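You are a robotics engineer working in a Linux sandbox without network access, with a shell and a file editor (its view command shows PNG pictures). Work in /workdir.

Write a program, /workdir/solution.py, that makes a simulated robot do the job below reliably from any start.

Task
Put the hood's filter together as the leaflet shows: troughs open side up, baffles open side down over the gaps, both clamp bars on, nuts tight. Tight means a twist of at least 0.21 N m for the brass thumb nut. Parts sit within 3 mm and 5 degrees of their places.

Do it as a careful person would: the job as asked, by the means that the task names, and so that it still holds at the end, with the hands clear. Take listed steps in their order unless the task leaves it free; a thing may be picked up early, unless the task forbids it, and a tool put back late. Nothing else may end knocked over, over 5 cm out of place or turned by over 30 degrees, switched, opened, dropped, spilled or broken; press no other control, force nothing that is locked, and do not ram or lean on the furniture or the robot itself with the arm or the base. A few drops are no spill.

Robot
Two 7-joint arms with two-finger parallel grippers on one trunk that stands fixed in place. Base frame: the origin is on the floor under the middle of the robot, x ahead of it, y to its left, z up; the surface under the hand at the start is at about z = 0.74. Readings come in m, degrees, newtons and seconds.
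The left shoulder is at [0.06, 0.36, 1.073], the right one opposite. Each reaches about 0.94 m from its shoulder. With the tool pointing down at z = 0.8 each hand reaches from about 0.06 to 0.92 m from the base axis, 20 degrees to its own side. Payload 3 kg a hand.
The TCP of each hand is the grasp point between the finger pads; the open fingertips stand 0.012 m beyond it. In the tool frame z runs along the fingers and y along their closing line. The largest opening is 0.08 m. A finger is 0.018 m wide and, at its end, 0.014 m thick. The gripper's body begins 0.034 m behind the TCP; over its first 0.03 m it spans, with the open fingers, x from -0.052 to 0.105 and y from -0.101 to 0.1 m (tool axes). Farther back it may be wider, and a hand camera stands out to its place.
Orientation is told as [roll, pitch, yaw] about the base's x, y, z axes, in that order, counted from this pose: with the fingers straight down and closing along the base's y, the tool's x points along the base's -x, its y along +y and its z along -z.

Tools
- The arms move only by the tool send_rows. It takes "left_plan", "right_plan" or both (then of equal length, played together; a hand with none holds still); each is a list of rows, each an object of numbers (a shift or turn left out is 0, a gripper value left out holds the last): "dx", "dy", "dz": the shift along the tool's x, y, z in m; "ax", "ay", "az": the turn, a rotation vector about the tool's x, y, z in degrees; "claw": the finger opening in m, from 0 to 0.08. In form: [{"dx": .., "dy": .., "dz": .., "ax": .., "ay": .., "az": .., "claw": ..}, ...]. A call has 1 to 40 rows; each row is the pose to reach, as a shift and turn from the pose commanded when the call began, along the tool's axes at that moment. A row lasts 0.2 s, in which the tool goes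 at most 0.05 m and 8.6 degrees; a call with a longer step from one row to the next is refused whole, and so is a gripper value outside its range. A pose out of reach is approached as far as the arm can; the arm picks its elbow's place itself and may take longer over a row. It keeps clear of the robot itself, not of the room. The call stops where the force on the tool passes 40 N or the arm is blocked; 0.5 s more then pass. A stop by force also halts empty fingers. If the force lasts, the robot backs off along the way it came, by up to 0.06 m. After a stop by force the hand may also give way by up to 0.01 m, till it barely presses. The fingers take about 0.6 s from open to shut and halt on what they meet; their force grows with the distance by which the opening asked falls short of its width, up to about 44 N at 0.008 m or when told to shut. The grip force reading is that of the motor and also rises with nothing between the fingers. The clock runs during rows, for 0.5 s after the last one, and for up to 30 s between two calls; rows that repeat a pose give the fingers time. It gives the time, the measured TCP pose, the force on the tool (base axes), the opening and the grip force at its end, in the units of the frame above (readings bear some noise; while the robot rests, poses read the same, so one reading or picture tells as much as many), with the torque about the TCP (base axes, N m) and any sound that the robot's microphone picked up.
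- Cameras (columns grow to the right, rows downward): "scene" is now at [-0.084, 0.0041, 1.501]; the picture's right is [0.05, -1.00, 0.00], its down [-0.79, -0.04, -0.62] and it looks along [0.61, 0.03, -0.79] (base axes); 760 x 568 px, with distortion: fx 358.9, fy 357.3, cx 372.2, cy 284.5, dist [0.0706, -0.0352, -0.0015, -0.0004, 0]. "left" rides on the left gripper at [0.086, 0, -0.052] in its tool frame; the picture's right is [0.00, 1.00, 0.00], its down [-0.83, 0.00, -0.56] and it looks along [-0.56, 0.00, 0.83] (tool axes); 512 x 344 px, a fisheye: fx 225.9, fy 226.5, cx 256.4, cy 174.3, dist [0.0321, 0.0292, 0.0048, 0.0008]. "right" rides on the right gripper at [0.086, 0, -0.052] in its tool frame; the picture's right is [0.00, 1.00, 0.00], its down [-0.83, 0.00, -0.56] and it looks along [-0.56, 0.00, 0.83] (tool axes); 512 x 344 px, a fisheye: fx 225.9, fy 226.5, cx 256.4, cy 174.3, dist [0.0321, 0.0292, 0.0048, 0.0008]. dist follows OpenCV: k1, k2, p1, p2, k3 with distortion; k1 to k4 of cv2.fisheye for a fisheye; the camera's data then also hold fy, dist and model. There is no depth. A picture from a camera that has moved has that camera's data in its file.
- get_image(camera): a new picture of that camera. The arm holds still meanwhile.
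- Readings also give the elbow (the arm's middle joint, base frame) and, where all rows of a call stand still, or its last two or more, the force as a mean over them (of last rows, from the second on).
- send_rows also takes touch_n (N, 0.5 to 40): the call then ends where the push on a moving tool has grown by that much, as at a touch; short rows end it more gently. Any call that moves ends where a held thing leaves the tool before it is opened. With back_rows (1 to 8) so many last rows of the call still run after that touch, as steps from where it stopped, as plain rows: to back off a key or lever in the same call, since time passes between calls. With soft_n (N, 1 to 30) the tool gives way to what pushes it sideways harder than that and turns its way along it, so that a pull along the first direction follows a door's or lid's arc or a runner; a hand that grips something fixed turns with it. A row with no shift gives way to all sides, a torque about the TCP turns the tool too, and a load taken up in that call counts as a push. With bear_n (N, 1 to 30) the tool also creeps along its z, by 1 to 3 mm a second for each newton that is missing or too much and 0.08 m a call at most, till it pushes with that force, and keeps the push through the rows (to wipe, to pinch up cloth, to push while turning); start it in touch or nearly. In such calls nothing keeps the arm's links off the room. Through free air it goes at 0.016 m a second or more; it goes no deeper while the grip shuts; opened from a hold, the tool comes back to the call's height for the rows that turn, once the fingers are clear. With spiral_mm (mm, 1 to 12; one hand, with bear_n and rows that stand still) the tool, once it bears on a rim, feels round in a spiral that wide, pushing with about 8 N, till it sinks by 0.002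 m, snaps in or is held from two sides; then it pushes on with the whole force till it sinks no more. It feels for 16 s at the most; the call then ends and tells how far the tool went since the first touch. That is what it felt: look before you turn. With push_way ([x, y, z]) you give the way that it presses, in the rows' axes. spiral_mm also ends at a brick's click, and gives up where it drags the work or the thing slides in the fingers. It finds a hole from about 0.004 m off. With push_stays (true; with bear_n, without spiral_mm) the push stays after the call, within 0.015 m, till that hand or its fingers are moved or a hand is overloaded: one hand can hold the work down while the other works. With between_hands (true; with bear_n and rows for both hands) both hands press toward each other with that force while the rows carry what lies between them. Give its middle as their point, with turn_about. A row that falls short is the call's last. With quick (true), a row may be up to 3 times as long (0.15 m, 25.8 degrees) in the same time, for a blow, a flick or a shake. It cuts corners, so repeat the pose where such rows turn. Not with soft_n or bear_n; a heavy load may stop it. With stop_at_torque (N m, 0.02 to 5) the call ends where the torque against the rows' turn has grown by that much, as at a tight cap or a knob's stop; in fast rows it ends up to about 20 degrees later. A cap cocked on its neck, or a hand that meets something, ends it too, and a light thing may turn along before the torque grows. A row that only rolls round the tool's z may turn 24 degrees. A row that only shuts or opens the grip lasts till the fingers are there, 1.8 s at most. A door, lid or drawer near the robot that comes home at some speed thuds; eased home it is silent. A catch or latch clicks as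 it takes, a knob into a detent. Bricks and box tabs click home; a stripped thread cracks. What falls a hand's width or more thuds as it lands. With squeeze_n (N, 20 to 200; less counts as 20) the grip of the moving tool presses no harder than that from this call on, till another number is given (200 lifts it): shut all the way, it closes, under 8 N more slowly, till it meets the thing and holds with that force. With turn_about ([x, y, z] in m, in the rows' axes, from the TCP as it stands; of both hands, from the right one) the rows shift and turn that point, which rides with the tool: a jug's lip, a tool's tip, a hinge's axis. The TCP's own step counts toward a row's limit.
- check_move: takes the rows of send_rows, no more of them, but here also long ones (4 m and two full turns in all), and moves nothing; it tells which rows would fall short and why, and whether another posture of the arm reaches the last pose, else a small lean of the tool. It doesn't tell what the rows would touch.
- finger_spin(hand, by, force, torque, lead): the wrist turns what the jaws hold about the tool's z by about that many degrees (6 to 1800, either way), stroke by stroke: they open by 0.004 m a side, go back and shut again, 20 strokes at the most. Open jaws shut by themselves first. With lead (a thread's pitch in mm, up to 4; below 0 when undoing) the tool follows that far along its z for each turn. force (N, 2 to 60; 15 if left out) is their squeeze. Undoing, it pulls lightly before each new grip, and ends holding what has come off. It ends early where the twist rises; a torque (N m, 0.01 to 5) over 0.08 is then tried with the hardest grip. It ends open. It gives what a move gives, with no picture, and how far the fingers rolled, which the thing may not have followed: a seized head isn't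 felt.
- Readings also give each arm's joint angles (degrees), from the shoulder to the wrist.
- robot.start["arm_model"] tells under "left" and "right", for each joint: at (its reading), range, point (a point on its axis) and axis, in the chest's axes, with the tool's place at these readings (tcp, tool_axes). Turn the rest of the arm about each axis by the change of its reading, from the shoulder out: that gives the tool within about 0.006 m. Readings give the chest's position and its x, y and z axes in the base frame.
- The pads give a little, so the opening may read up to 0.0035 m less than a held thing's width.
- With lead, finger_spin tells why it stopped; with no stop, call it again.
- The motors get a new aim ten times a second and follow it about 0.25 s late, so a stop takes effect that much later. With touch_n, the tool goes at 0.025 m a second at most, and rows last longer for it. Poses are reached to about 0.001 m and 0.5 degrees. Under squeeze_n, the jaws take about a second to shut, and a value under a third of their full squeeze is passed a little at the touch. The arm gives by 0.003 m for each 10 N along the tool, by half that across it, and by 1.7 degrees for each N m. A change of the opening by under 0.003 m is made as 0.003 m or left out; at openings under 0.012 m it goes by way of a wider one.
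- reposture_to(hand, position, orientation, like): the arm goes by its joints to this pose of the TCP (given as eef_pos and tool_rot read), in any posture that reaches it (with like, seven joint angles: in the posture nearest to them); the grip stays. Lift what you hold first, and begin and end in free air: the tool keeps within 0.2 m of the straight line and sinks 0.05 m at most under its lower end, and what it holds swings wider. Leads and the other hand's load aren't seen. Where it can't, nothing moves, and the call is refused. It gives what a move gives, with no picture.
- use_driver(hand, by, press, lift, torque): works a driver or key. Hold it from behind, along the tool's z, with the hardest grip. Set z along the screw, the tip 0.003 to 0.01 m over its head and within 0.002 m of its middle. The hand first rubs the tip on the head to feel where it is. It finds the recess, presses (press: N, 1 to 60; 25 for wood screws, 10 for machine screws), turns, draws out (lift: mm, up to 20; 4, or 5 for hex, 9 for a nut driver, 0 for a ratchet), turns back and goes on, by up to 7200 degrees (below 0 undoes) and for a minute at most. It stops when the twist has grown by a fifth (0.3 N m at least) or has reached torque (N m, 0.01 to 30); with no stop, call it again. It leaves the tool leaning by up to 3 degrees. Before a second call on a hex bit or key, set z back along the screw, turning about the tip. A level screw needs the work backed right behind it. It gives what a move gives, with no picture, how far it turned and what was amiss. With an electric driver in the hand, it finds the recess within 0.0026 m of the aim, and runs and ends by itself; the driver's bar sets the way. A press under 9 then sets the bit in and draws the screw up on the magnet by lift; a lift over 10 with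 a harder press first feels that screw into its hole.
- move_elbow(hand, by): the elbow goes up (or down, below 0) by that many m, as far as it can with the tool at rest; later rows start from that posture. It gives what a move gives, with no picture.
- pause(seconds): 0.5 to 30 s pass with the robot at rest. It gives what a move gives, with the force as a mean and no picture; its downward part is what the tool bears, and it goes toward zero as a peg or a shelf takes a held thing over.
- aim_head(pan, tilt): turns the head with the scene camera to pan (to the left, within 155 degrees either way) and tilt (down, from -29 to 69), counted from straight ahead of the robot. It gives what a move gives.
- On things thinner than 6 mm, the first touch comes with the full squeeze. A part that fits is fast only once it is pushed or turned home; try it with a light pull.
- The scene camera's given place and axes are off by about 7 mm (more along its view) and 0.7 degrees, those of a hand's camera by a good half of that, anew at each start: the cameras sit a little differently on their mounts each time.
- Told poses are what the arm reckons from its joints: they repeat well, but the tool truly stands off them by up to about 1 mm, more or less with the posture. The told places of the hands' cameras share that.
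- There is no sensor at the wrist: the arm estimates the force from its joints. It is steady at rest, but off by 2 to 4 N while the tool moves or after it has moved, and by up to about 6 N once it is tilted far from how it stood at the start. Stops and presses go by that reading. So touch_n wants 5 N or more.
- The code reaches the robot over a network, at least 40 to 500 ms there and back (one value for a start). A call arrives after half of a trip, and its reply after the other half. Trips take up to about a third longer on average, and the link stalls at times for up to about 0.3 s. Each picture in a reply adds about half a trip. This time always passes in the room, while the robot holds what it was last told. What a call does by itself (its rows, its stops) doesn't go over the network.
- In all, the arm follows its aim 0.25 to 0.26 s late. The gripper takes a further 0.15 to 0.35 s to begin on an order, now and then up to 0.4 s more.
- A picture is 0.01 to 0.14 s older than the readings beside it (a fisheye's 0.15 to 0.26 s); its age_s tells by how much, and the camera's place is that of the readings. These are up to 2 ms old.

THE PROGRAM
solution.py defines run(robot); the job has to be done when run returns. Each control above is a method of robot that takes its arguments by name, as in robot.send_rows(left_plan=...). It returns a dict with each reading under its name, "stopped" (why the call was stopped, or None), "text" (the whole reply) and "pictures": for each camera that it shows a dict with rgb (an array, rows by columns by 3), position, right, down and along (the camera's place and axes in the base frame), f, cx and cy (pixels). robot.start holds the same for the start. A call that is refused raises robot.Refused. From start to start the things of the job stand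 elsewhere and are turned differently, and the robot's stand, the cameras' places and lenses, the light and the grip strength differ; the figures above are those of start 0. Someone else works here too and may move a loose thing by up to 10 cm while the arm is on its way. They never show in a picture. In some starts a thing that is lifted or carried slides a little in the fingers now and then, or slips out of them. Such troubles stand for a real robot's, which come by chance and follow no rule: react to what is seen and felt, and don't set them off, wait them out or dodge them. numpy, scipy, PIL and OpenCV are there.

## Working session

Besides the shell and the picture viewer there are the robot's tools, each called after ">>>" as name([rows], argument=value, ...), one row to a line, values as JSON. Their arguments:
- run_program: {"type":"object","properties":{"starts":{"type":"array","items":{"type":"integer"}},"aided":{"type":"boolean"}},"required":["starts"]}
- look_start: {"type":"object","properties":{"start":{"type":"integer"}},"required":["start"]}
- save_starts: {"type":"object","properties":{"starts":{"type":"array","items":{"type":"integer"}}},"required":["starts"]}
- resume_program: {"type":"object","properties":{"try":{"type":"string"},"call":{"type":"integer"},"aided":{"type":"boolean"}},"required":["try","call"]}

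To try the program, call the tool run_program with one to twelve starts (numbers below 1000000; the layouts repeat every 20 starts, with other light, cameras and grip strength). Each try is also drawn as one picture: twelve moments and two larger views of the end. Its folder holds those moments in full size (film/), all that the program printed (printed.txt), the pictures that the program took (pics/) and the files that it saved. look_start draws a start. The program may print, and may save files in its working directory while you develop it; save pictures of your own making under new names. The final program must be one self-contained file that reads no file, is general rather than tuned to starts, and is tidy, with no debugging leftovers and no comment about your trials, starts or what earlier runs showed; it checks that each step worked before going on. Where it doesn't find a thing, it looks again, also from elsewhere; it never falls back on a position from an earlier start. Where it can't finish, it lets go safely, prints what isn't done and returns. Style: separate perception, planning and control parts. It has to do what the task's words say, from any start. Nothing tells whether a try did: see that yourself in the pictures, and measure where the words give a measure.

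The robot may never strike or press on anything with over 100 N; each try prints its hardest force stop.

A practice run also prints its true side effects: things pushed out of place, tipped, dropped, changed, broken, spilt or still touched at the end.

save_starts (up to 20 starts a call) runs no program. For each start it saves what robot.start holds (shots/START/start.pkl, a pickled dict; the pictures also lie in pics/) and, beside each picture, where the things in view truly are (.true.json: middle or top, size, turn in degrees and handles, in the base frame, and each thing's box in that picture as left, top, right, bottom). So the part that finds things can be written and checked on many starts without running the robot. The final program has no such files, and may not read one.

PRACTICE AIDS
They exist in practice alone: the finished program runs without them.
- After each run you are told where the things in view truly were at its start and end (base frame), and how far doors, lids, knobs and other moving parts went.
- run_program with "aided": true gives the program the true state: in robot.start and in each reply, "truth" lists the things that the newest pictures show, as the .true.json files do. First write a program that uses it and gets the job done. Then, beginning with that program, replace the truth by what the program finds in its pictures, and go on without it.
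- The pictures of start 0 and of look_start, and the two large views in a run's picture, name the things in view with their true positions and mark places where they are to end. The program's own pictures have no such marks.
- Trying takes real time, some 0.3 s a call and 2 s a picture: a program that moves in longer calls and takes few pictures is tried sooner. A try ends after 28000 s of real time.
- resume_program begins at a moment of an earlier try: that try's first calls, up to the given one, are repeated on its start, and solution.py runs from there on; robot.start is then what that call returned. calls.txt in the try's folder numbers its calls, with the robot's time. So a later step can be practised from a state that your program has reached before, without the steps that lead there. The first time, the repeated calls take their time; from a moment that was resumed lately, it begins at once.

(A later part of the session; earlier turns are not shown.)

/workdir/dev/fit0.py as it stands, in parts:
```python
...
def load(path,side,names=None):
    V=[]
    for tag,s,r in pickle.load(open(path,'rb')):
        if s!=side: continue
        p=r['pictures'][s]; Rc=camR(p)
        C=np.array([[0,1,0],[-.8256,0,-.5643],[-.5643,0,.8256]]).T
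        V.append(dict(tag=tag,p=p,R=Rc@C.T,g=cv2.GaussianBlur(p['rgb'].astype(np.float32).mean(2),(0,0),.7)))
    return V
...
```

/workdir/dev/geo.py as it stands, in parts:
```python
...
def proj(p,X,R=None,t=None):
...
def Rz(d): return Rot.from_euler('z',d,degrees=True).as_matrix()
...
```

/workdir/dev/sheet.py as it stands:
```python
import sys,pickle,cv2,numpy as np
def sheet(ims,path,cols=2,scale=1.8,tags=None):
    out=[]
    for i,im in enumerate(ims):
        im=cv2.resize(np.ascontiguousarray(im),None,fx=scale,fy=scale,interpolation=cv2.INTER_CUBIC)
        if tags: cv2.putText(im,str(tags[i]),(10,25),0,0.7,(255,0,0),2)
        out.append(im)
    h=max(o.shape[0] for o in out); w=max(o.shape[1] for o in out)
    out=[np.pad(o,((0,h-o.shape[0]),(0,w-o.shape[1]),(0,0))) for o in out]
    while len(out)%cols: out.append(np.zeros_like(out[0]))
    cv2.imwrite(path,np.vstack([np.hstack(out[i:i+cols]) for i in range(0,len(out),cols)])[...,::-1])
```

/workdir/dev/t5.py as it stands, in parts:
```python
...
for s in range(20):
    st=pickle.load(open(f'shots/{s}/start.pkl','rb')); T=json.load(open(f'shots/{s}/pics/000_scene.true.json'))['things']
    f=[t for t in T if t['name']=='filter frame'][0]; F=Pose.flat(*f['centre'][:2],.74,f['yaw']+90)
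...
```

>>> run_program(starts=[3,10,14,17], aided=true)

```text
start 3: the program ran to its end; ended at 72 s after 43 calls; force stops 0; side effects: none; picture: runs/008_start3/film.png
truly, at the start (base frame, m): filter frame middle [0.649, 0.088, 0.761], turned -87.0 degrees; short steel trough middle [0.685, 0.38, 0.759], turned -2.0 degrees; short steel trough middle [0.608, 0.375, 0.759], turned 0.0 degrees; short steel trough middle [0.531, 0.37, 0.759], turned 2.0 degrees; long steel baffle middle [0.69, -0.256, 0.76], turned -170.0 degrees; long steel baffle middle [0.605, -0.219, 0.76], turned -1.0 degrees; long steel baffle middle [0.528, -0.214, 0.76], turned -2.0 degrees; long steel baffle middle [0.44, -0.294, 0.76], turned 1.0 degrees; blue clamp bar middle [0.427, 0.081, 0.764], turned -93.0 degrees; blue clamp bar middle [0.483, 0.078, 0.764], turned -93.0 degrees; brass thumb nut middle [0.392, 0.374, 0.753], turned 82.0 degrees; brass thumb nut middle [0.398, 0.28, 0.753], turned 118.0 degrees; baffle board middle [0.567, -0.214, 0.746], turned -91.0 degrees; trough board middle [0.57, 0.38, 0.746], turned -90.0 degrees; clamp bar board middle [0.455, 0.08, 0.75], turned -93.0 degrees; teal t-shirt middle [0.696, -0.548, 0.762], its own corners (two of the hem, then the upper outer ends) [[0.719, -0.598, 0.743], [0.69, -0.544, 0.742], [0.757, -0.515, 0.741], [0.58, -0.592, 0.741]], the middle of its top edge [0.66, -0.502, 0.742], 22% lying open
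truly, at the end (base frame, m): filter frame middle [0.649, 0.088, 0.761], turned -87.0 degrees; short steel trough middle [0.685, 0.38, 0.759], turned -2.0 degrees; short steel trough middle [0.608, 0.375, 0.759], turned 0.0 degrees; short steel trough middle [0.531, 0.37, 0.759], turned 2.0 degrees; long steel baffle middle [0.69, -0.256, 0.76], turned -170.0 degrees; long steel baffle middle [0.605, -0.219, 0.76], turned -1.0 degrees; long steel baffle middle [0.528, -0.214, 0.76], turned -2.0 degrees; long steel baffle middle [0.44, -0.294, 0.76], turned 1.0 degrees; blue clamp bar middle [0.427, 0.081, 0.764], turned -93.0 degrees; blue clamp bar middle [0.483, 0.078, 0.764], turned -93.0 degrees; brass thumb nut middle [0.392, 0.374, 0.753], turned 82.0 degrees; brass thumb nut middle [0.398, 0.28, 0.753], turned 118.0 degrees; trough board middle [0.57, 0.38, 0.746], turned -90.0 degrees; teal t-shirt middle [0.696, -0.548, 0.762], its own corners (two of the hem, then the upper outer ends) [[0.719, -0.598, 0.743], [0.69, -0.544, 0.742], [0.757, -0.515, 0.741], [0.58, -0.592, 0.741]], the middle of its top edge [0.66, -0.502, 0.742], 22% lying open; baffle board middle [0.567, -0.214, 0.746], turned -91.0 degrees; clamp bar board middle [0.455, 0.08, 0.75], turned -93.0 degrees
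home left 1.4 [0.5001 0.4207 0.9798] [-2.0, -10.0, -6.0, 145.0, -1.0, 45.0, -7.0] None
frame left 6.6 [0.6041 0.0862 0.8787] [19.0, 25.0, 8.0, 114.0, -6.0, 41.0, 34.0] None
frame left 10.5 [0.6372 0.1213 0.8798] [1.0, 29.0, 22.0, 110.0, -16.0, 44.0, -54.0] None
frame left 13.6 [0.6737 0.0889 0.8806] [-8.0, 41.0, 37.0, 97.0, -30.0, 52.0, -136.0] None
{'name': 'brass thumb nut', 'centre': [0.392, 0.374, 0.753], 'size': [0.028, 0.027, 0.014], 'yaw': 82.0, 'tilt': 90, 'foot_top_z': [0.734, 0.772]}
  swivel 12 2 dt 3.5 err [0.0, -3.0, -2.0, 0.0, 2.0, -3.0, -1.0] [-0.4 -0.1  0.1 -3.5  0.  -3.5]
nut left 24.7 [0.3919 0.3744 0.8303] [-106.0, 57.0, 84.0, 160.0, -83.0, 58.0, 50.0] None
nut left 28.0 [0.3922 0.3742 0.8301] [-107.0, 61.0, 84.0, 160.0, -85.0, 61.0, -39.0] None
nut left 29.2 [0.3915 0.374  0.7996] [-102.0, 61.0, 77.0, 159.0, -91.0, 58.0, -37.0] None
nut left 32.6 [0.3928 0.3738 0.8101] [-104.0, 62.0, 79.0, 159.0, -89.0, 60.0, -128.0] None
{'name': 'brass thumb nut', 'centre': [0.398, 0.28, 0.753], 'size': [0.028, 0.027, 0.014], 'yaw': 118.0, 'tilt': 63, 'foot_top_z': [0.734, 0.773]}
nut left 39.6 [0.3975 0.2809 0.8296] [-83.0, 31.0, 81.0, 160.0, -66.0, 34.0, 58.0] None
nut left 43.0 [0.3978 0.2796 0.8301] [-86.0, 44.0, 82.0, 159.0, -76.0, 45.0, -26.0] None
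nut left 44.2 [0.3981 0.2805 0.7996] [-78.0, 44.0, 73.0, 156.0, -81.0, 43.0, -23.0] None
nut left 47.5 [0.3977 0.2798 0.8109] [-83.0, 50.0, 77.0, 157.0, -83.0, 50.0, -113.0] None
home right 3.2 [ 0.4994 -0.4201  0.98  ] [1.0, -10.0, -8.0, 145.0, -2.0, 45.0, -7.0] None
frame right 58.3 [0.606  0.0843 0.879 ] [31.0, 40.0, 10.0, 89.0, -8.0, 52.0, 41.0] None
frame right 62.1 [0.64   0.0533 0.8793] [16.0, 44.0, 25.0, 86.0, -21.0, 54.0, -46.0] None
frame right 65.2 [0.675  0.0891 0.8797] [13.0, 58.0, 37.0, 66.0, -34.0, 66.0, -133.0] None
end 72.2

start 10: the program ran to its end; ended at 46 s after 28 calls; force stops 0; side effects: none; picture: runs/008_start10/film.png
truly, at the start (base frame, m): filter frame middle [0.508, 0.038, 0.761], turned -88.0 degrees; short steel trough middle [0.535, 0.33, 0.759], turned -2.0 degrees; short steel trough middle [0.47, 0.4, 0.759], turned -5.0 degrees; short steel trough middle [0.361, 0.329, 0.759], turned -153.0 degrees; long steel baffle middle [0.539, -0.238, 0.76], turned 12.0 degrees; long steel baffle middle [0.443, -0.306, 0.76], turned -169.0 degrees; long steel baffle middle [0.371, -0.285, 0.76], turned 4.0 degrees; long steel baffle middle [0.29, -0.276, 0.76], turned 174.0 degrees; blue clamp bar middle [0.275, 0.035, 0.764], turned -88.0 degrees; blue clamp bar middle [0.331, 0.037, 0.764], turned -88.0 degrees; brass thumb nut middle [0.267, 0.228, 0.759], turned 141.0 degrees; brass thumb nut middle [0.247, 0.383, 0.752], turned -37.0 degrees; trough board middle [0.42, 0.33, 0.746], turned -90.0 degrees; filter leaflet middle [0.76, 0.093, 0.873], turned -97.0 degrees; baffle board middle [0.41, -0.282, 0.746], turned -85.0 degrees
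truly, at the end (base frame, m): filter frame middle [0.508, 0.038, 0.761], turned -88.0 degrees; short steel trough middle [0.535, 0.33, 0.759], turned -2.0 degrees; short steel trough middle [0.47, 0.4, 0.759], turned -5.0 degrees; short steel trough middle [0.361, 0.329, 0.759], turned -153.0 degrees; long steel baffle middle [0.539, -0.238, 0.76], turned 12.0 degrees; long steel baffle middle [0.443, -0.306, 0.76], turned -169.0 degrees; long steel baffle middle [0.371, -0.285, 0.76], turned 4.0 degrees; long steel baffle middle [0.29, -0.276, 0.76], turned 174.0 degrees; blue clamp bar middle [0.275, 0.035, 0.764], turned -88.0 degrees; blue clamp bar middle [0.331, 0.037, 0.764], turned -88.0 degrees; brass thumb nut middle [0.267, 0.228, 0.759], turned 141.0 degrees; brass thumb nut middle [0.247, 0.383, 0.752], turned -37.0 degrees; trough board middle [0.42, 0.33, 0.746], turned -90.0 degrees; teal t-shirt middle [0.546, -0.598, 0.762], its own corners (two of the hem, then the upper outer ends) [[0.569, -0.648, 0.743], [0.54, -0.594, 0.742], [0.607, -0.565, 0.741], [0.431, -0.642, 0.741]], the middle of its top edge [0.51, -0.552, 0.742], 22% lying open; baffle board middle [0.41, -0.282, 0.746], turned -85.0 degrees; filter leaflet middle [0.76, 0.093, 0.873], turned -97.0 degrees
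home left 1.4 [0.4993 0.4194 0.9796] [-2.0, -10.0, -6.0, 145.0, -1.0, 45.0, -7.0] None
frame left 6.7 [0.4631 0.0381 0.8795] [21.0, 13.0, 17.0, 134.0, -7.0, 34.0, 45.0] None
frame left 10.6 [0.4966 0.0712 0.8801] [6.0, 15.0, 27.0, 132.0, -13.0, 34.0, -45.0] None
frame left 13.9 [0.5333 0.0392 0.8793] [-6.0, 26.0, 40.0, 122.0, -25.0, 41.0, -127.0] None
{'name': 'brass thumb nut', 'centre': [0.247, 0.383, 0.752], 'size': [0.028, 0.027, 0.014], 'yaw': -37.0, 'tilt': 53, 'foot_top_z': [0.734, 0.77]}
  swivel -21 1 dt 1.7 err [0.0, 0.0, -0.0, -0.0, -0.0, 0.0, 0.0] [-0.1  0.2  0.  -0.   1.7  1.8]
  FAILED -21 None [  72.2   48.9  109.     0.     0.  -279.3]
  FAILED -30 None [  71.4   48.2  109.8    0.     0.  1281.1]
  FAILED -30 None [  71.5   48.3  139.8    0.     0.  1282.8]
  FAILED -30 None [  71.9   47.7  129.8    0.     0.  2844.9]
  swivel 5 1 dt 1.2 err [-1.0, -1.0, 1.0, -0.0, 1.0, 1.0, -1.0] [ 0.3 -0.2  0.2  1.7  3.5 -0. ]
home right 3.1 [ 0.4996 -0.4202  0.98  ] [-2.0, -10.0, -5.0, 145.0, -1.0, 45.0, -7.0] None
frame right 32.3 [0.4634 0.0364 0.8792] [26.0, 20.0, 18.0, 124.0, -10.0, 38.0, 50.0] None
frame right 35.6 [0.4997 0.0025 0.8804] [8.0, 23.0, 32.0, 123.0, -19.0, 39.0, -40.0] None
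frame right 38.8 [0.5322 0.0389 0.8793] [-1.0, 36.0, 45.0, 110.0, -34.0, 48.0, -121.0] None
end 45.7

start 14: the program ran to its end; ended at 47 s after 28 calls; force stops 0; side effects: none; picture: runs/008_start14/film.png
truly, at the start (base frame, m): filter frame middle [0.514, 0.105, 0.761], turned -90.0 degrees; short steel trough middle [0.535, 0.38, 0.759], turned -2.0 degrees; short steel trough middle [0.47, 0.348, 0.759], turned -1.0 degrees; short steel trough middle [0.393, 0.476, 0.759], turned -178.0 degrees; long steel baffle middle [0.533, -0.248, 0.76], turned -175.0 degrees; long steel baffle middle [0.458, -0.224, 0.76], turned 0.0 degrees; long steel baffle middle [0.382, -0.302, 0.76], turned -11.0 degrees; long steel baffle middle [0.304, -0.224, 0.76], turned -2.0 degrees; blue clamp bar middle [0.278, 0.08, 0.764], turned -90.0 degrees; blue clamp bar middle [0.334, 0.08, 0.764], turned -90.0 degrees; brass thumb nut middle [0.275, 0.455, 0.759], turned 44.0 degrees; brass thumb nut middle [0.245, 0.327, 0.753], turned 94.0 degrees; trough board middle [0.42, 0.38, 0.746], turned -90.0 degrees; clamp bar board middle [0.306, 0.08, 0.75], turned -90.0 degrees; baffle board middle [0.42, -0.22, 0.746], turned -90.0 degrees; filter leaflet middle [0.773, 0.157, 0.873], turned -98.0 degrees
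truly, at the end (base frame, m): filter frame middle [0.514, 0.105, 0.761], turned -90.0 degrees; short steel trough middle [0.535, 0.38, 0.759], turned -2.0 degrees; short steel trough middle [0.47, 0.348, 0.759], turned -1.0 degrees; short steel trough middle [0.393, 0.476, 0.759], turned -178.0 degrees; long steel baffle middle [0.533, -0.248, 0.76], turned -175.0 degrees; long steel baffle middle [0.458, -0.224, 0.76], turned 0.0 degrees; long steel baffle middle [0.382, -0.302, 0.76], turned -11.0 degrees; long steel baffle middle [0.304, -0.224, 0.76], turned -2.0 degrees; blue clamp bar middle [0.278, 0.08, 0.764], turned -90.0 degrees; blue clamp bar middle [0.334, 0.08, 0.764], turned -90.0 degrees; brass thumb nut middle [0.275, 0.455, 0.759], turned 44.0 degrees; brass thumb nut middle [0.245, 0.327, 0.753], turned 94.0 degrees; trough board middle [0.42, 0.38, 0.746], turned -90.0 degrees; teal t-shirt middle [0.546, -0.548, 0.762], its own corners (two of the hem, then the upper outer ends) [[0.569, -0.598, 0.743], [0.54, -0.544, 0.742], [0.607, -0.515, 0.741], [0.43, -0.592, 0.741]], the middle of its top edge [0.51, -0.502, 0.742], 22% lying open; baffle board middle [0.42, -0.22, 0.746], turned -90.0 degrees; filter leaflet middle [0.773, 0.157, 0.873], turned -98.0 degrees
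home left 1.4 [0.5005 0.4199 0.9802] [-3.0, -10.0, -5.0, 145.0, -1.0, 45.0, -7.0] None
frame left 6.1 [0.4682 0.1053 0.8796] [16.0, 8.0, 16.0, 141.0, -5.0, 31.0, 36.0] None
frame left 9.4 [0.5048 0.1398 0.8795] [3.0, 11.0, 23.0, 138.0, -8.0, 32.0, -58.0] None
frame left 12.7 [0.5389 0.1051 0.8802] [-7.0, 20.0, 34.0, 128.0, -19.0, 37.0, -139.0] None
{'name': 'brass thumb nut', 'centre': [0.245, 0.327, 0.753], 'size': [0.028, 0.027, 0.014], 'yaw': 94.0, 'tilt': 90, 'foot_top_z': [0.74, 0.767]}
  swivel -21 1 dt 2.1 err [-5.0, -0.0, 5.0, -0.0, 1.0, 0.0, -1.0] [-0.1  0.   0.1 -1.7  1.7  5.2]
  FAILED -21 None [  70.8   16.4  109.5   -1.7   -0.3 -298.5]
  FAILED -14 None [ 7.1100e+01  1.5300e+01  1.0940e+02 -4.0000e-01  2.6000e+00  1.2636e+03]
  FAILED -30 None [ 7.1100e+01  1.5400e+01  1.3930e+02 -4.0000e-01  2.6000e+00  1.2636e+03]
  FAILED -26 None [7.1200e+01 1.4800e+01 1.2950e+02 2.1000e+00 2.9000e+00 2.8257e+03]
  swivel 8 1 dt 1.0 err [-0.0, 1.0, 0.0, 0.0, 0.0, -1.0, -0.0] [ 0.   0.   0.2  1.7  1.7 -1.7]
home right 3.5 [ 0.4991 -0.4199  0.9801] [0.0, -10.0, -8.0, 145.0, -2.0, 45.0, -7.0] None
frame right 32.5 [0.4712 0.1036 0.8787] [33.0, 28.0, 16.0, 112.0, -11.0, 42.0, 56.0] None
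frame right 36.5 [0.503  0.071  0.8804] [15.0, 30.0, 31.0, 111.0, -22.0, 44.0, -31.0] None
frame right 39.7 [0.5398 0.1055 0.8803] [7.0, 44.0, 44.0, 98.0, -36.0, 54.0, -115.0] None
end 46.9

start 17: the program ran to its end; ended at 76 s after 43 calls; force stops 0; side effects: none; picture: runs/008_start17/film.png
truly, at the start (base frame, m): filter frame middle [0.492, 0.079, 0.761], turned -93.0 degrees; short steel trough middle [0.553, 0.361, 0.759], turned 155.0 degrees; short steel trough middle [0.455, 0.387, 0.759], turned -3.0 degrees; short steel trough middle [0.382, 0.448, 0.759], turned 170.0 degrees; long steel baffle middle [0.626, -0.237, 0.756], turned 41.0 degrees; long steel baffle middle [0.458, -0.224, 0.76], turned 0.0 degrees; long steel baffle middle [0.381, -0.22, 0.76], turned -1.0 degrees; long steel baffle middle [0.27, -0.201, 0.754], turned -1.0 degrees; blue clamp bar middle [0.278, 0.08, 0.764], turned -90.0 degrees; blue clamp bar middle [0.334, 0.08, 0.764], turned -90.0 degrees; brass thumb nut middle [0.254, 0.282, 0.759], turned 104.0 degrees; brass thumb nut middle [0.39, 0.258, 0.753], turned 173.0 degrees; trough board middle [0.417, 0.393, 0.746], turned -93.0 degrees; filter leaflet middle [0.736, 0.1, 0.873], turned -88.0 degrees; baffle board middle [0.42, -0.22, 0.746], turned -90.0 degrees
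truly, at the end (base frame, m): filter frame middle [0.492, 0.079, 0.761], turned -93.0 degrees; short steel trough middle [0.553, 0.361, 0.759], turned 155.0 degrees; short steel trough middle [0.455, 0.387, 0.759], turned -3.0 degrees; short steel trough middle [0.382, 0.448, 0.759], turned 170.0 degrees; long steel baffle middle [0.626, -0.237, 0.756], turned 41.0 degrees; long steel baffle middle [0.458, -0.224, 0.76], turned 0.0 degrees; long steel baffle middle [0.381, -0.22, 0.76], turned -1.0 degrees; long steel baffle middle [0.27, -0.201, 0.754], turned -1.0 degrees; blue clamp bar middle [0.278, 0.08, 0.764], turned -90.0 degrees; blue clamp bar middle [0.334, 0.08, 0.764], turned -90.0 degrees; brass thumb nut middle [0.254, 0.282, 0.759], turned 104.0 degrees; brass thumb nut middle [0.39, 0.258, 0.753], turned 173.0 degrees; trough board middle [0.417, 0.393, 0.746], turned -93.0 degrees; teal t-shirt middle [0.546, -0.548, 0.762], its own corners (two of the hem, then the upper outer ends) [[0.569, -0.598, 0.743], [0.54, -0.544, 0.742], [0.607, -0.515, 0.741], [0.43, -0.592, 0.741]], the middle of its top edge [0.51, -0.502, 0.742], 22% lying open; baffle board middle [0.42, -0.22, 0.746], turned -90.0 degrees; filter leaflet middle [0.736, 0.1, 0.873], turned -88.0 degrees
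home left 1.0 [0.4998 0.4199 0.9797] [-9.0, -10.0, 1.0, 145.0, 0.0, 45.0, -8.0] None
frame left 7.3 [0.4476 0.0822 0.8813] [12.0, 8.0, 23.0, 142.0, -6.0, 30.0, 37.0] None
frame left 11.2 [0.4833 0.1136 0.8795] [-1.0, 11.0, 30.0, 139.0, -10.0, 32.0, -55.0] None
frame left 14.4 [0.5167 0.0769 0.8802] [-10.0, 21.0, 41.0, 129.0, -22.0, 37.0, -136.0] None
{'name': 'brass thumb nut', 'centre': [0.39, 0.258, 0.753], 'size': [0.028, 0.027, 0.014], 'yaw': 173.0, 'tilt': 58, 'foot_top_z': [0.738, 0.768]}
  swivel 11 1 dt 1.8 err [-0.0, -1.0, 0.0, -0.0, 1.0, 1.0, -1.0] [ 0.5 -0.1 -0.1  3.5  1.7  3.5]
nut left 23.5 [0.3906 0.2576 0.83  ] [-65.0, -37.0, 98.0, 159.0, 71.0, 38.0, -31.0] None
nut left 26.9 [0.3897 0.258  0.8298] [-69.0, -20.0, 99.0, 162.0, 54.0, 24.0, -110.0] None
  swivel 14 1 dt 1.2 err [-1.0, 3.0, 0.0, 0.0, -3.0, -3.0, 2.0] [ 0.1 -0.2  0.2 -0.  -0.  -1.7]
nut left 29.2 [0.3904 0.2575 0.8008] [-81.0, -27.0, 114.0, 158.0, 70.0, 27.0, -122.0] None
  swivel 8 2 dt 2.9 err [4.0, -1.0, -3.0, -0.0, 3.0, 1.0, -2.0] [-0.3  0.2 -0.1  1.7  1.7  1.7]
nut left 35.5 [0.3892 0.2582 0.8099] [-121.0, -7.0, 144.0, 165.0, 21.0, 11.0, -178.0] None
  swivel 12 1 dt 1.9 err [1.0, 2.0, -1.0, -0.0, -2.0, 2.0, 2.0] [-0.2  0.3 -0.2  0.  -0.  -3.5]
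home right 4.0 [ 0.5001 -0.4195  0.98  ] [18.0, -11.0, -25.0, 145.0, -7.0, 46.0, -3.0] None
frame right 48.4 [0.4481 0.0796 0.8795] [48.0, 22.0, 1.0, 120.0, -0.0, 39.0, 52.0] None
frame right 52.4 [0.4797 0.046  0.8811] [30.0, 22.0, 15.0, 120.0, -9.0, 39.0, -37.0] None
frame right 55.6 [0.5165 0.0775 0.88  ] [17.0, 32.0, 29.0, 108.0, -21.0, 45.0, -120.0] None
{'name': 'long steel baffle', 'centre': [0.626, -0.237, 0.756], 'size': [0.042, 0.2, 0.016], 'yaw': 41.0, 'tilt': 6, 'foot_top_z': [0.74, 0.772]}
baffle right 62.6 [ 0.6356 -0.2469  0.8312] [-2.0, 28.0, 13.0, 119.0, -12.0, 34.0, -112.0] None
{'name': 'long steel baffle', 'centre': [0.27, -0.201, 0.754], 'size': [0.042, 0.2, 0.016], 'yaw': -1.0, 'tilt': 18, 'foot_top_z': [0.74, 0.768]}
  swivel -1 2 dt 3.9 err [0.0, -4.0, -2.0, 0.0, 3.0, -3.0, -1.0] [ 0.2  0.1 -0.1  1.7 -0.   1.7]
  FAILED -1 None [-2.   7.  30.4 -1.8 -3.5 12.2]
end 76.0
```

```bash
ls /workdir/runs
```

```text
002_start0
003_start0
004_start0
005_start0
006_start0
007_start0
008_start10
008_start14
008_start17
008_start3
```

```bash
cd /workdir; python -c "
import sys,json; sys.path.insert(0,'dev')
from sheet import *; from geo import *
ims=[];tags=[]
for n in (3,17):
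    S=pickle.load(open(f'runs/008_start{n}/shots.pkl','rb'))
    for t,s,r in S:
        if t!='nut': continue
        p=r['pictures'][s]; tcp=np.array(r['state']['left_eef_pos'])
        nut=min([x for x in r['truth'] if 'nut' in x['name']],key=lambda x:np.linalg.norm(x['centre'][:2]-tcp[:2]))
        u,v=proj(p,np.array(nut['centre'])).round().astype(int)
        ims.append(p['rgb'][v-45:v+45,u-55:u+55][::-1,::-1]); tags.append(f'{n} tilt{nut[\"tilt\"]} y{r[\"state\"][\"left_tool_rot\"][2]}')
sheet(ims,'tmp/a.png',cols=4,scale=4,tags=tags)
ims=[]
for n in (3,10,14,17):
    S=pickle.load(open(f'runs/008_start{n}/shots.pkl','rb'))
    fr=[r['pictures'][s]['rgb'][::-1,::-1] for t,s,r in S if t in('frame','home')]
    ims+=[fr[i] for i in ((0,1,2) if n in(3,14) else (4,5,7))]
sheet(ims,'tmp/b.png',cols=3,scale=1.1)
"
```

```text
(no output)
```

View /workdir/tmp/a.png

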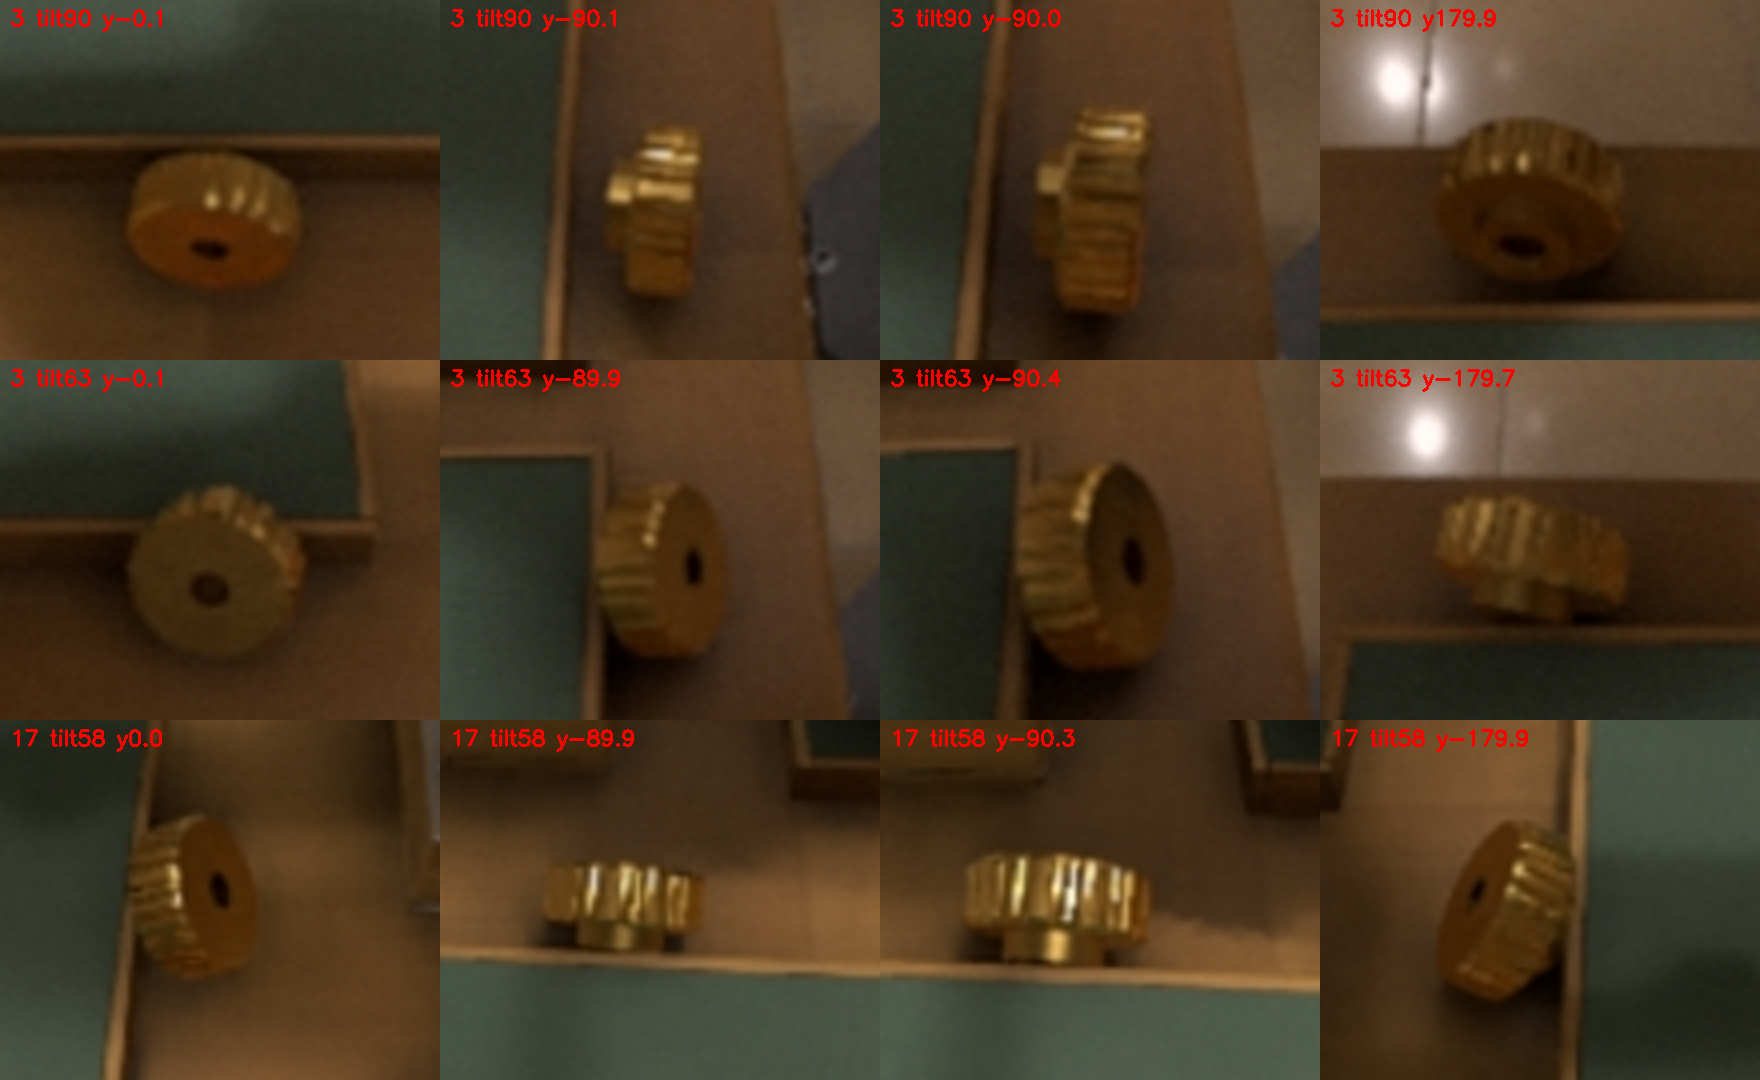

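View /workdir/tmp/b.png

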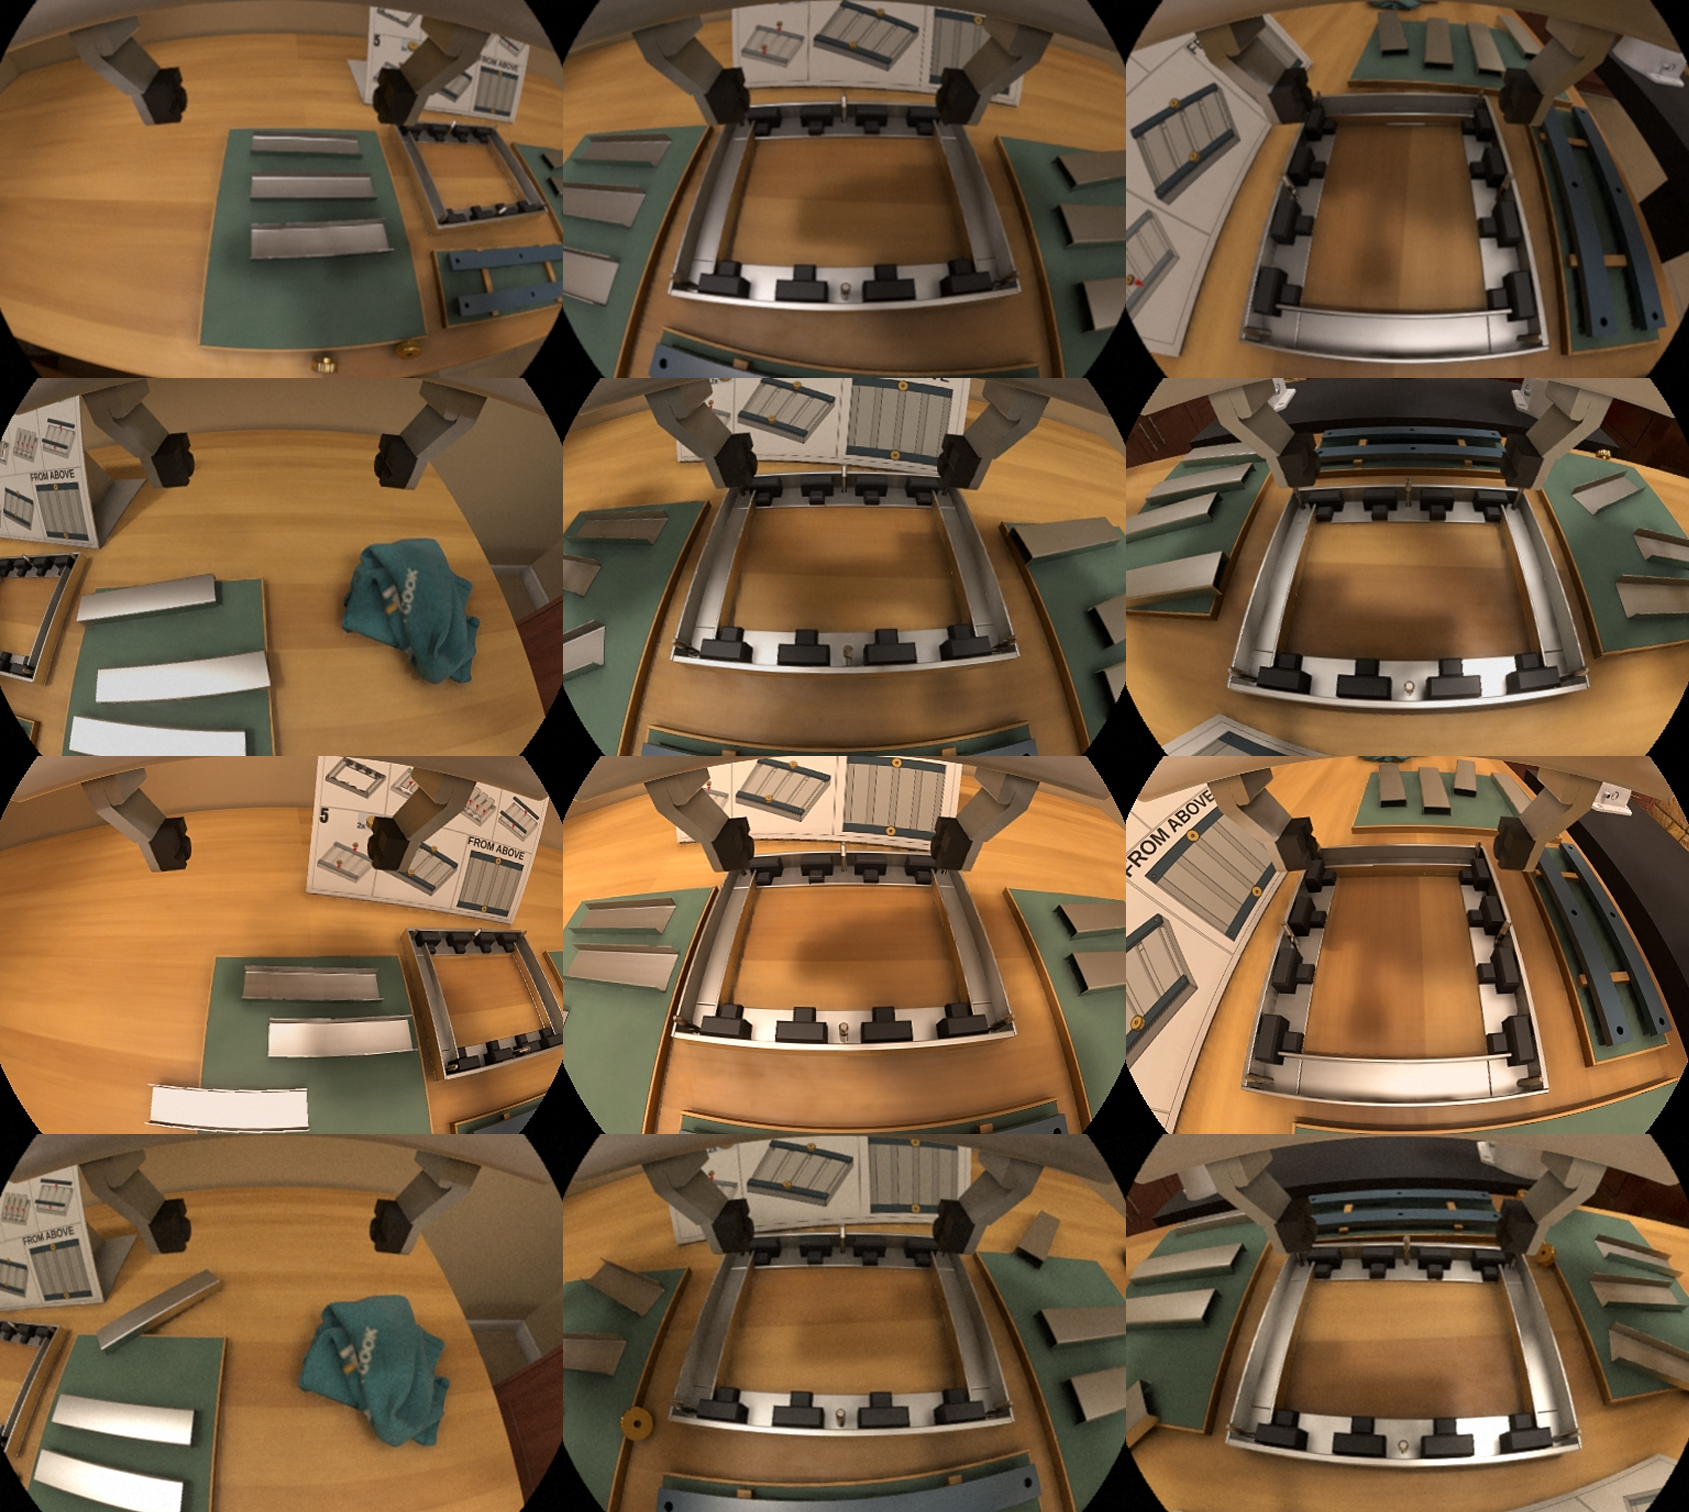

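```bash
cd /workdir; cat > dev/col.py <<'EOF'
import sys,json; sys.path.insert(0,'dev')
from geo import *
import matplotlib; matplotlib.use('Agg'); import matplotlib.pyplot as plt
EOF
python dev/col.py; cat > dev/col.py <<'EOF'
import sys,json; sys.path.insert(0,'dev')
from geo import *
def chroma(rgb,s=1.0):
    L=np.log(cv2.GaussianBlur(rgb.astype(np.float32),(0,0),s)+4); return np.dstack([L[...,0]-L[...,1],L[...,1]-L[...,2],L.mean(2)])
def wood(C):
    m=(C[...,2]>3.6)&(C[...,1]>.4); H,a,b=np.histogram2d(C[m][:,0],C[m][:,1],[60,70],[[0,1.2],[.2,1.6]]); H=cv2.GaussianBlur(H,(0,0),1.5); i,j=np.unravel_index(H.argmax(),H.shape); return np.array([a[i]+.01,b[j]+.01])
cv=np.full((900,1800,3),255,np.uint8); col=dict(trough=(120,120,120),baffle=(0,0,0),bar=(255,0,0),nut=(0,0,255),board=(0,160,0),wood=(0,160,255),leaflet=(255,0,255),shirt=(200,200,0))
for s in range(20):
    st=pickle.load(open(f'shots/{s}/start.pkl','rb')); out=[]
    for k,cam in enumerate(('scene','left','right')):
        p=st['pictures'][cam]; C=chroma(p['rgb']); T=json.load(open(f'shots/{s}/pics/000_{cam}.true.json'))['things']
        g=np.stack(np.meshgrid(np.arange(.4,.85,.01),np.arange(-.6,.7,.01),[.74]),-1).reshape(-1,3); uv=proj(p,g).round().astype(int); ok=(uv[:,0]>0)&(uv[:,1]>0)&(uv[:,0]<C.shape[1])&(uv[:,1]<C.shape[0]); W=C[uv[ok,1],uv[ok,0]]
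        w=wood(W[None]); out.append((w.round(2).tolist(),round(float(np.median(W[np.abs(W[:,:2]-w).max(1)<.06,2])),2)))
        def plot(c,n):
            for v in c: cv2.circle(cv,(int(900*(k>0)+550+(v[0]-w[0])*500),int(330-(v[1]-w[1])*400)),1,col[n],-1)
        plot(W[np.abs(W[:,:2]-w).max(1)<.2][::40],'wood')
        for t in T:
            n=t['name'].split()[-1]
            if n=='t-shirt': n='shirt'; t['size']=[.1,.1,.01]; t['yaw']=0
            if n not in col: continue
            sz=np.array(t['size']); P=np.random.uniform(-.5,.5,(20 if n=='nut' else 6,3))*sz*([.9,.9,0] if n=='board' else [.5,.5,0] if n=='nut' else [.3,.7,0])
            P=P@Rz(t['yaw']).T+t['centre']; uv=proj(p,P).round().astype(int); ok=(uv[:,0]>0)&(uv[:,1]>0)&(uv[:,0]<C.shape[1])&(uv[:,1]<(C.shape[0] if k==0 else 230))
            plot(C[uv[ok,1],uv[ok,0]],n)
    print(s,out)
for k in (0,1):
    for x in np.arange(-1,.61,.2): cv2.line(cv,(int(900*k+550+x*500),0),(int(900*k+550+x*500),900),(220,220,220)); cv2.putText(cv,f'{x:.1f}',(int(900*k+550+x*500),890),0,.4,(0,0,0))
for y in np.arange(-1.4,.81,.2): cv2.line(cv,(0,int(330-y*400)),(1800,int(330-y*400)),(220,220,220)); cv2.putText(cv,f'{y:.1f}',(0,int(330-y*400)),0,.4,(0,0,0))
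cv2.imwrite('tmp/a.png',cv)
EOF
python dev/col.py
```

```text
0 [([0.33, 0.61], 4.91), ([0.33, 0.61], 4.99), ([0.33, 0.63], 4.68)]
1 [([0.35, 0.63], 4.99), ([0.35, 0.65], 4.86), ([0.37, 0.63], 4.93)]
2 [([0.31, 0.63], 4.92), ([0.33, 0.65], 4.78), ([0.31, 0.63], 4.94)]
3 [([0.33, 0.59], 4.59), ([0.35, 0.57], 4.73), ([0.29, 0.55], 4.43)]
4 [([0.33, 0.65], 4.89), ([0.35, 0.67], 4.96), ([0.33, 0.65], 4.81)]
5 [([0.37, 0.69], 4.61), ([0.35, 0.67], 4.79), ([0.39, 0.63], 4.5)]
6 [([0.33, 0.63], 4.82), ([0.37, 0.67], 4.73), ([0.35, 0.67], 4.6)]
7 [([0.33, 0.63], 4.77), ([0.37, 0.65], 4.67), ([0.37, 0.65], 4.7)]
8 [([0.33, 0.67], 4.78), ([0.31, 0.69], 4.83), ([0.33, 0.65], 4.71)]
9 [([0.33, 0.67], 4.89), ([0.31, 0.65], 4.94), ([0.35, 0.69], 4.86)]
10 [([0.35, 0.63], 5.02), ([0.29, 0.59], 4.89), ([0.33, 0.61], 4.77)]
11 [([0.35, 0.71], 4.62), ([0.35, 0.69], 4.7), ([0.29, 0.67], 4.84)]
12 [([0.31, 0.63], 4.95), ([0.31, 0.61], 4.93), ([0.31, 0.63], 4.92)]
13 [([0.31, 0.61], 4.74), ([0.27, 0.59], 4.7), ([0.29, 0.57], 4.64)]
14 [([0.33, 0.61], 4.92), ([0.41, 0.69], 4.87), ([0.37, 0.63], 4.83)]
15 [([0.41, 0.67], 4.79), ([0.31, 0.61], 4.72), ([0.31, 0.61], 4.71)]
16 [([0.37, 0.71], 4.54), ([0.39, 0.69], 4.76), ([0.33, 0.69], 4.61)]
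17 [([0.37, 0.69], 4.66), ([0.33, 0.63], 4.58), ([0.37, 0.67], 4.56)]
18 [([0.33, 0.65], 4.74), ([0.35, 0.65], 4.86), ([0.37, 0.65], 4.67)]
19 [([0.35, 0.65], 4.92), ([0.41, 0.69], 5.03), ([0.35, 0.67], 4.86)]Traceback (most recent call last):
  File "/workdir/dev/col.py", line 3, in <module>
    import matplotlib; matplotlib.use('Agg'); import matplotlib.pyplot as plt
    ^^^^^^^^^^^^^^^^^
ModuleNotFoundError: No module named 'matplotlib'
```

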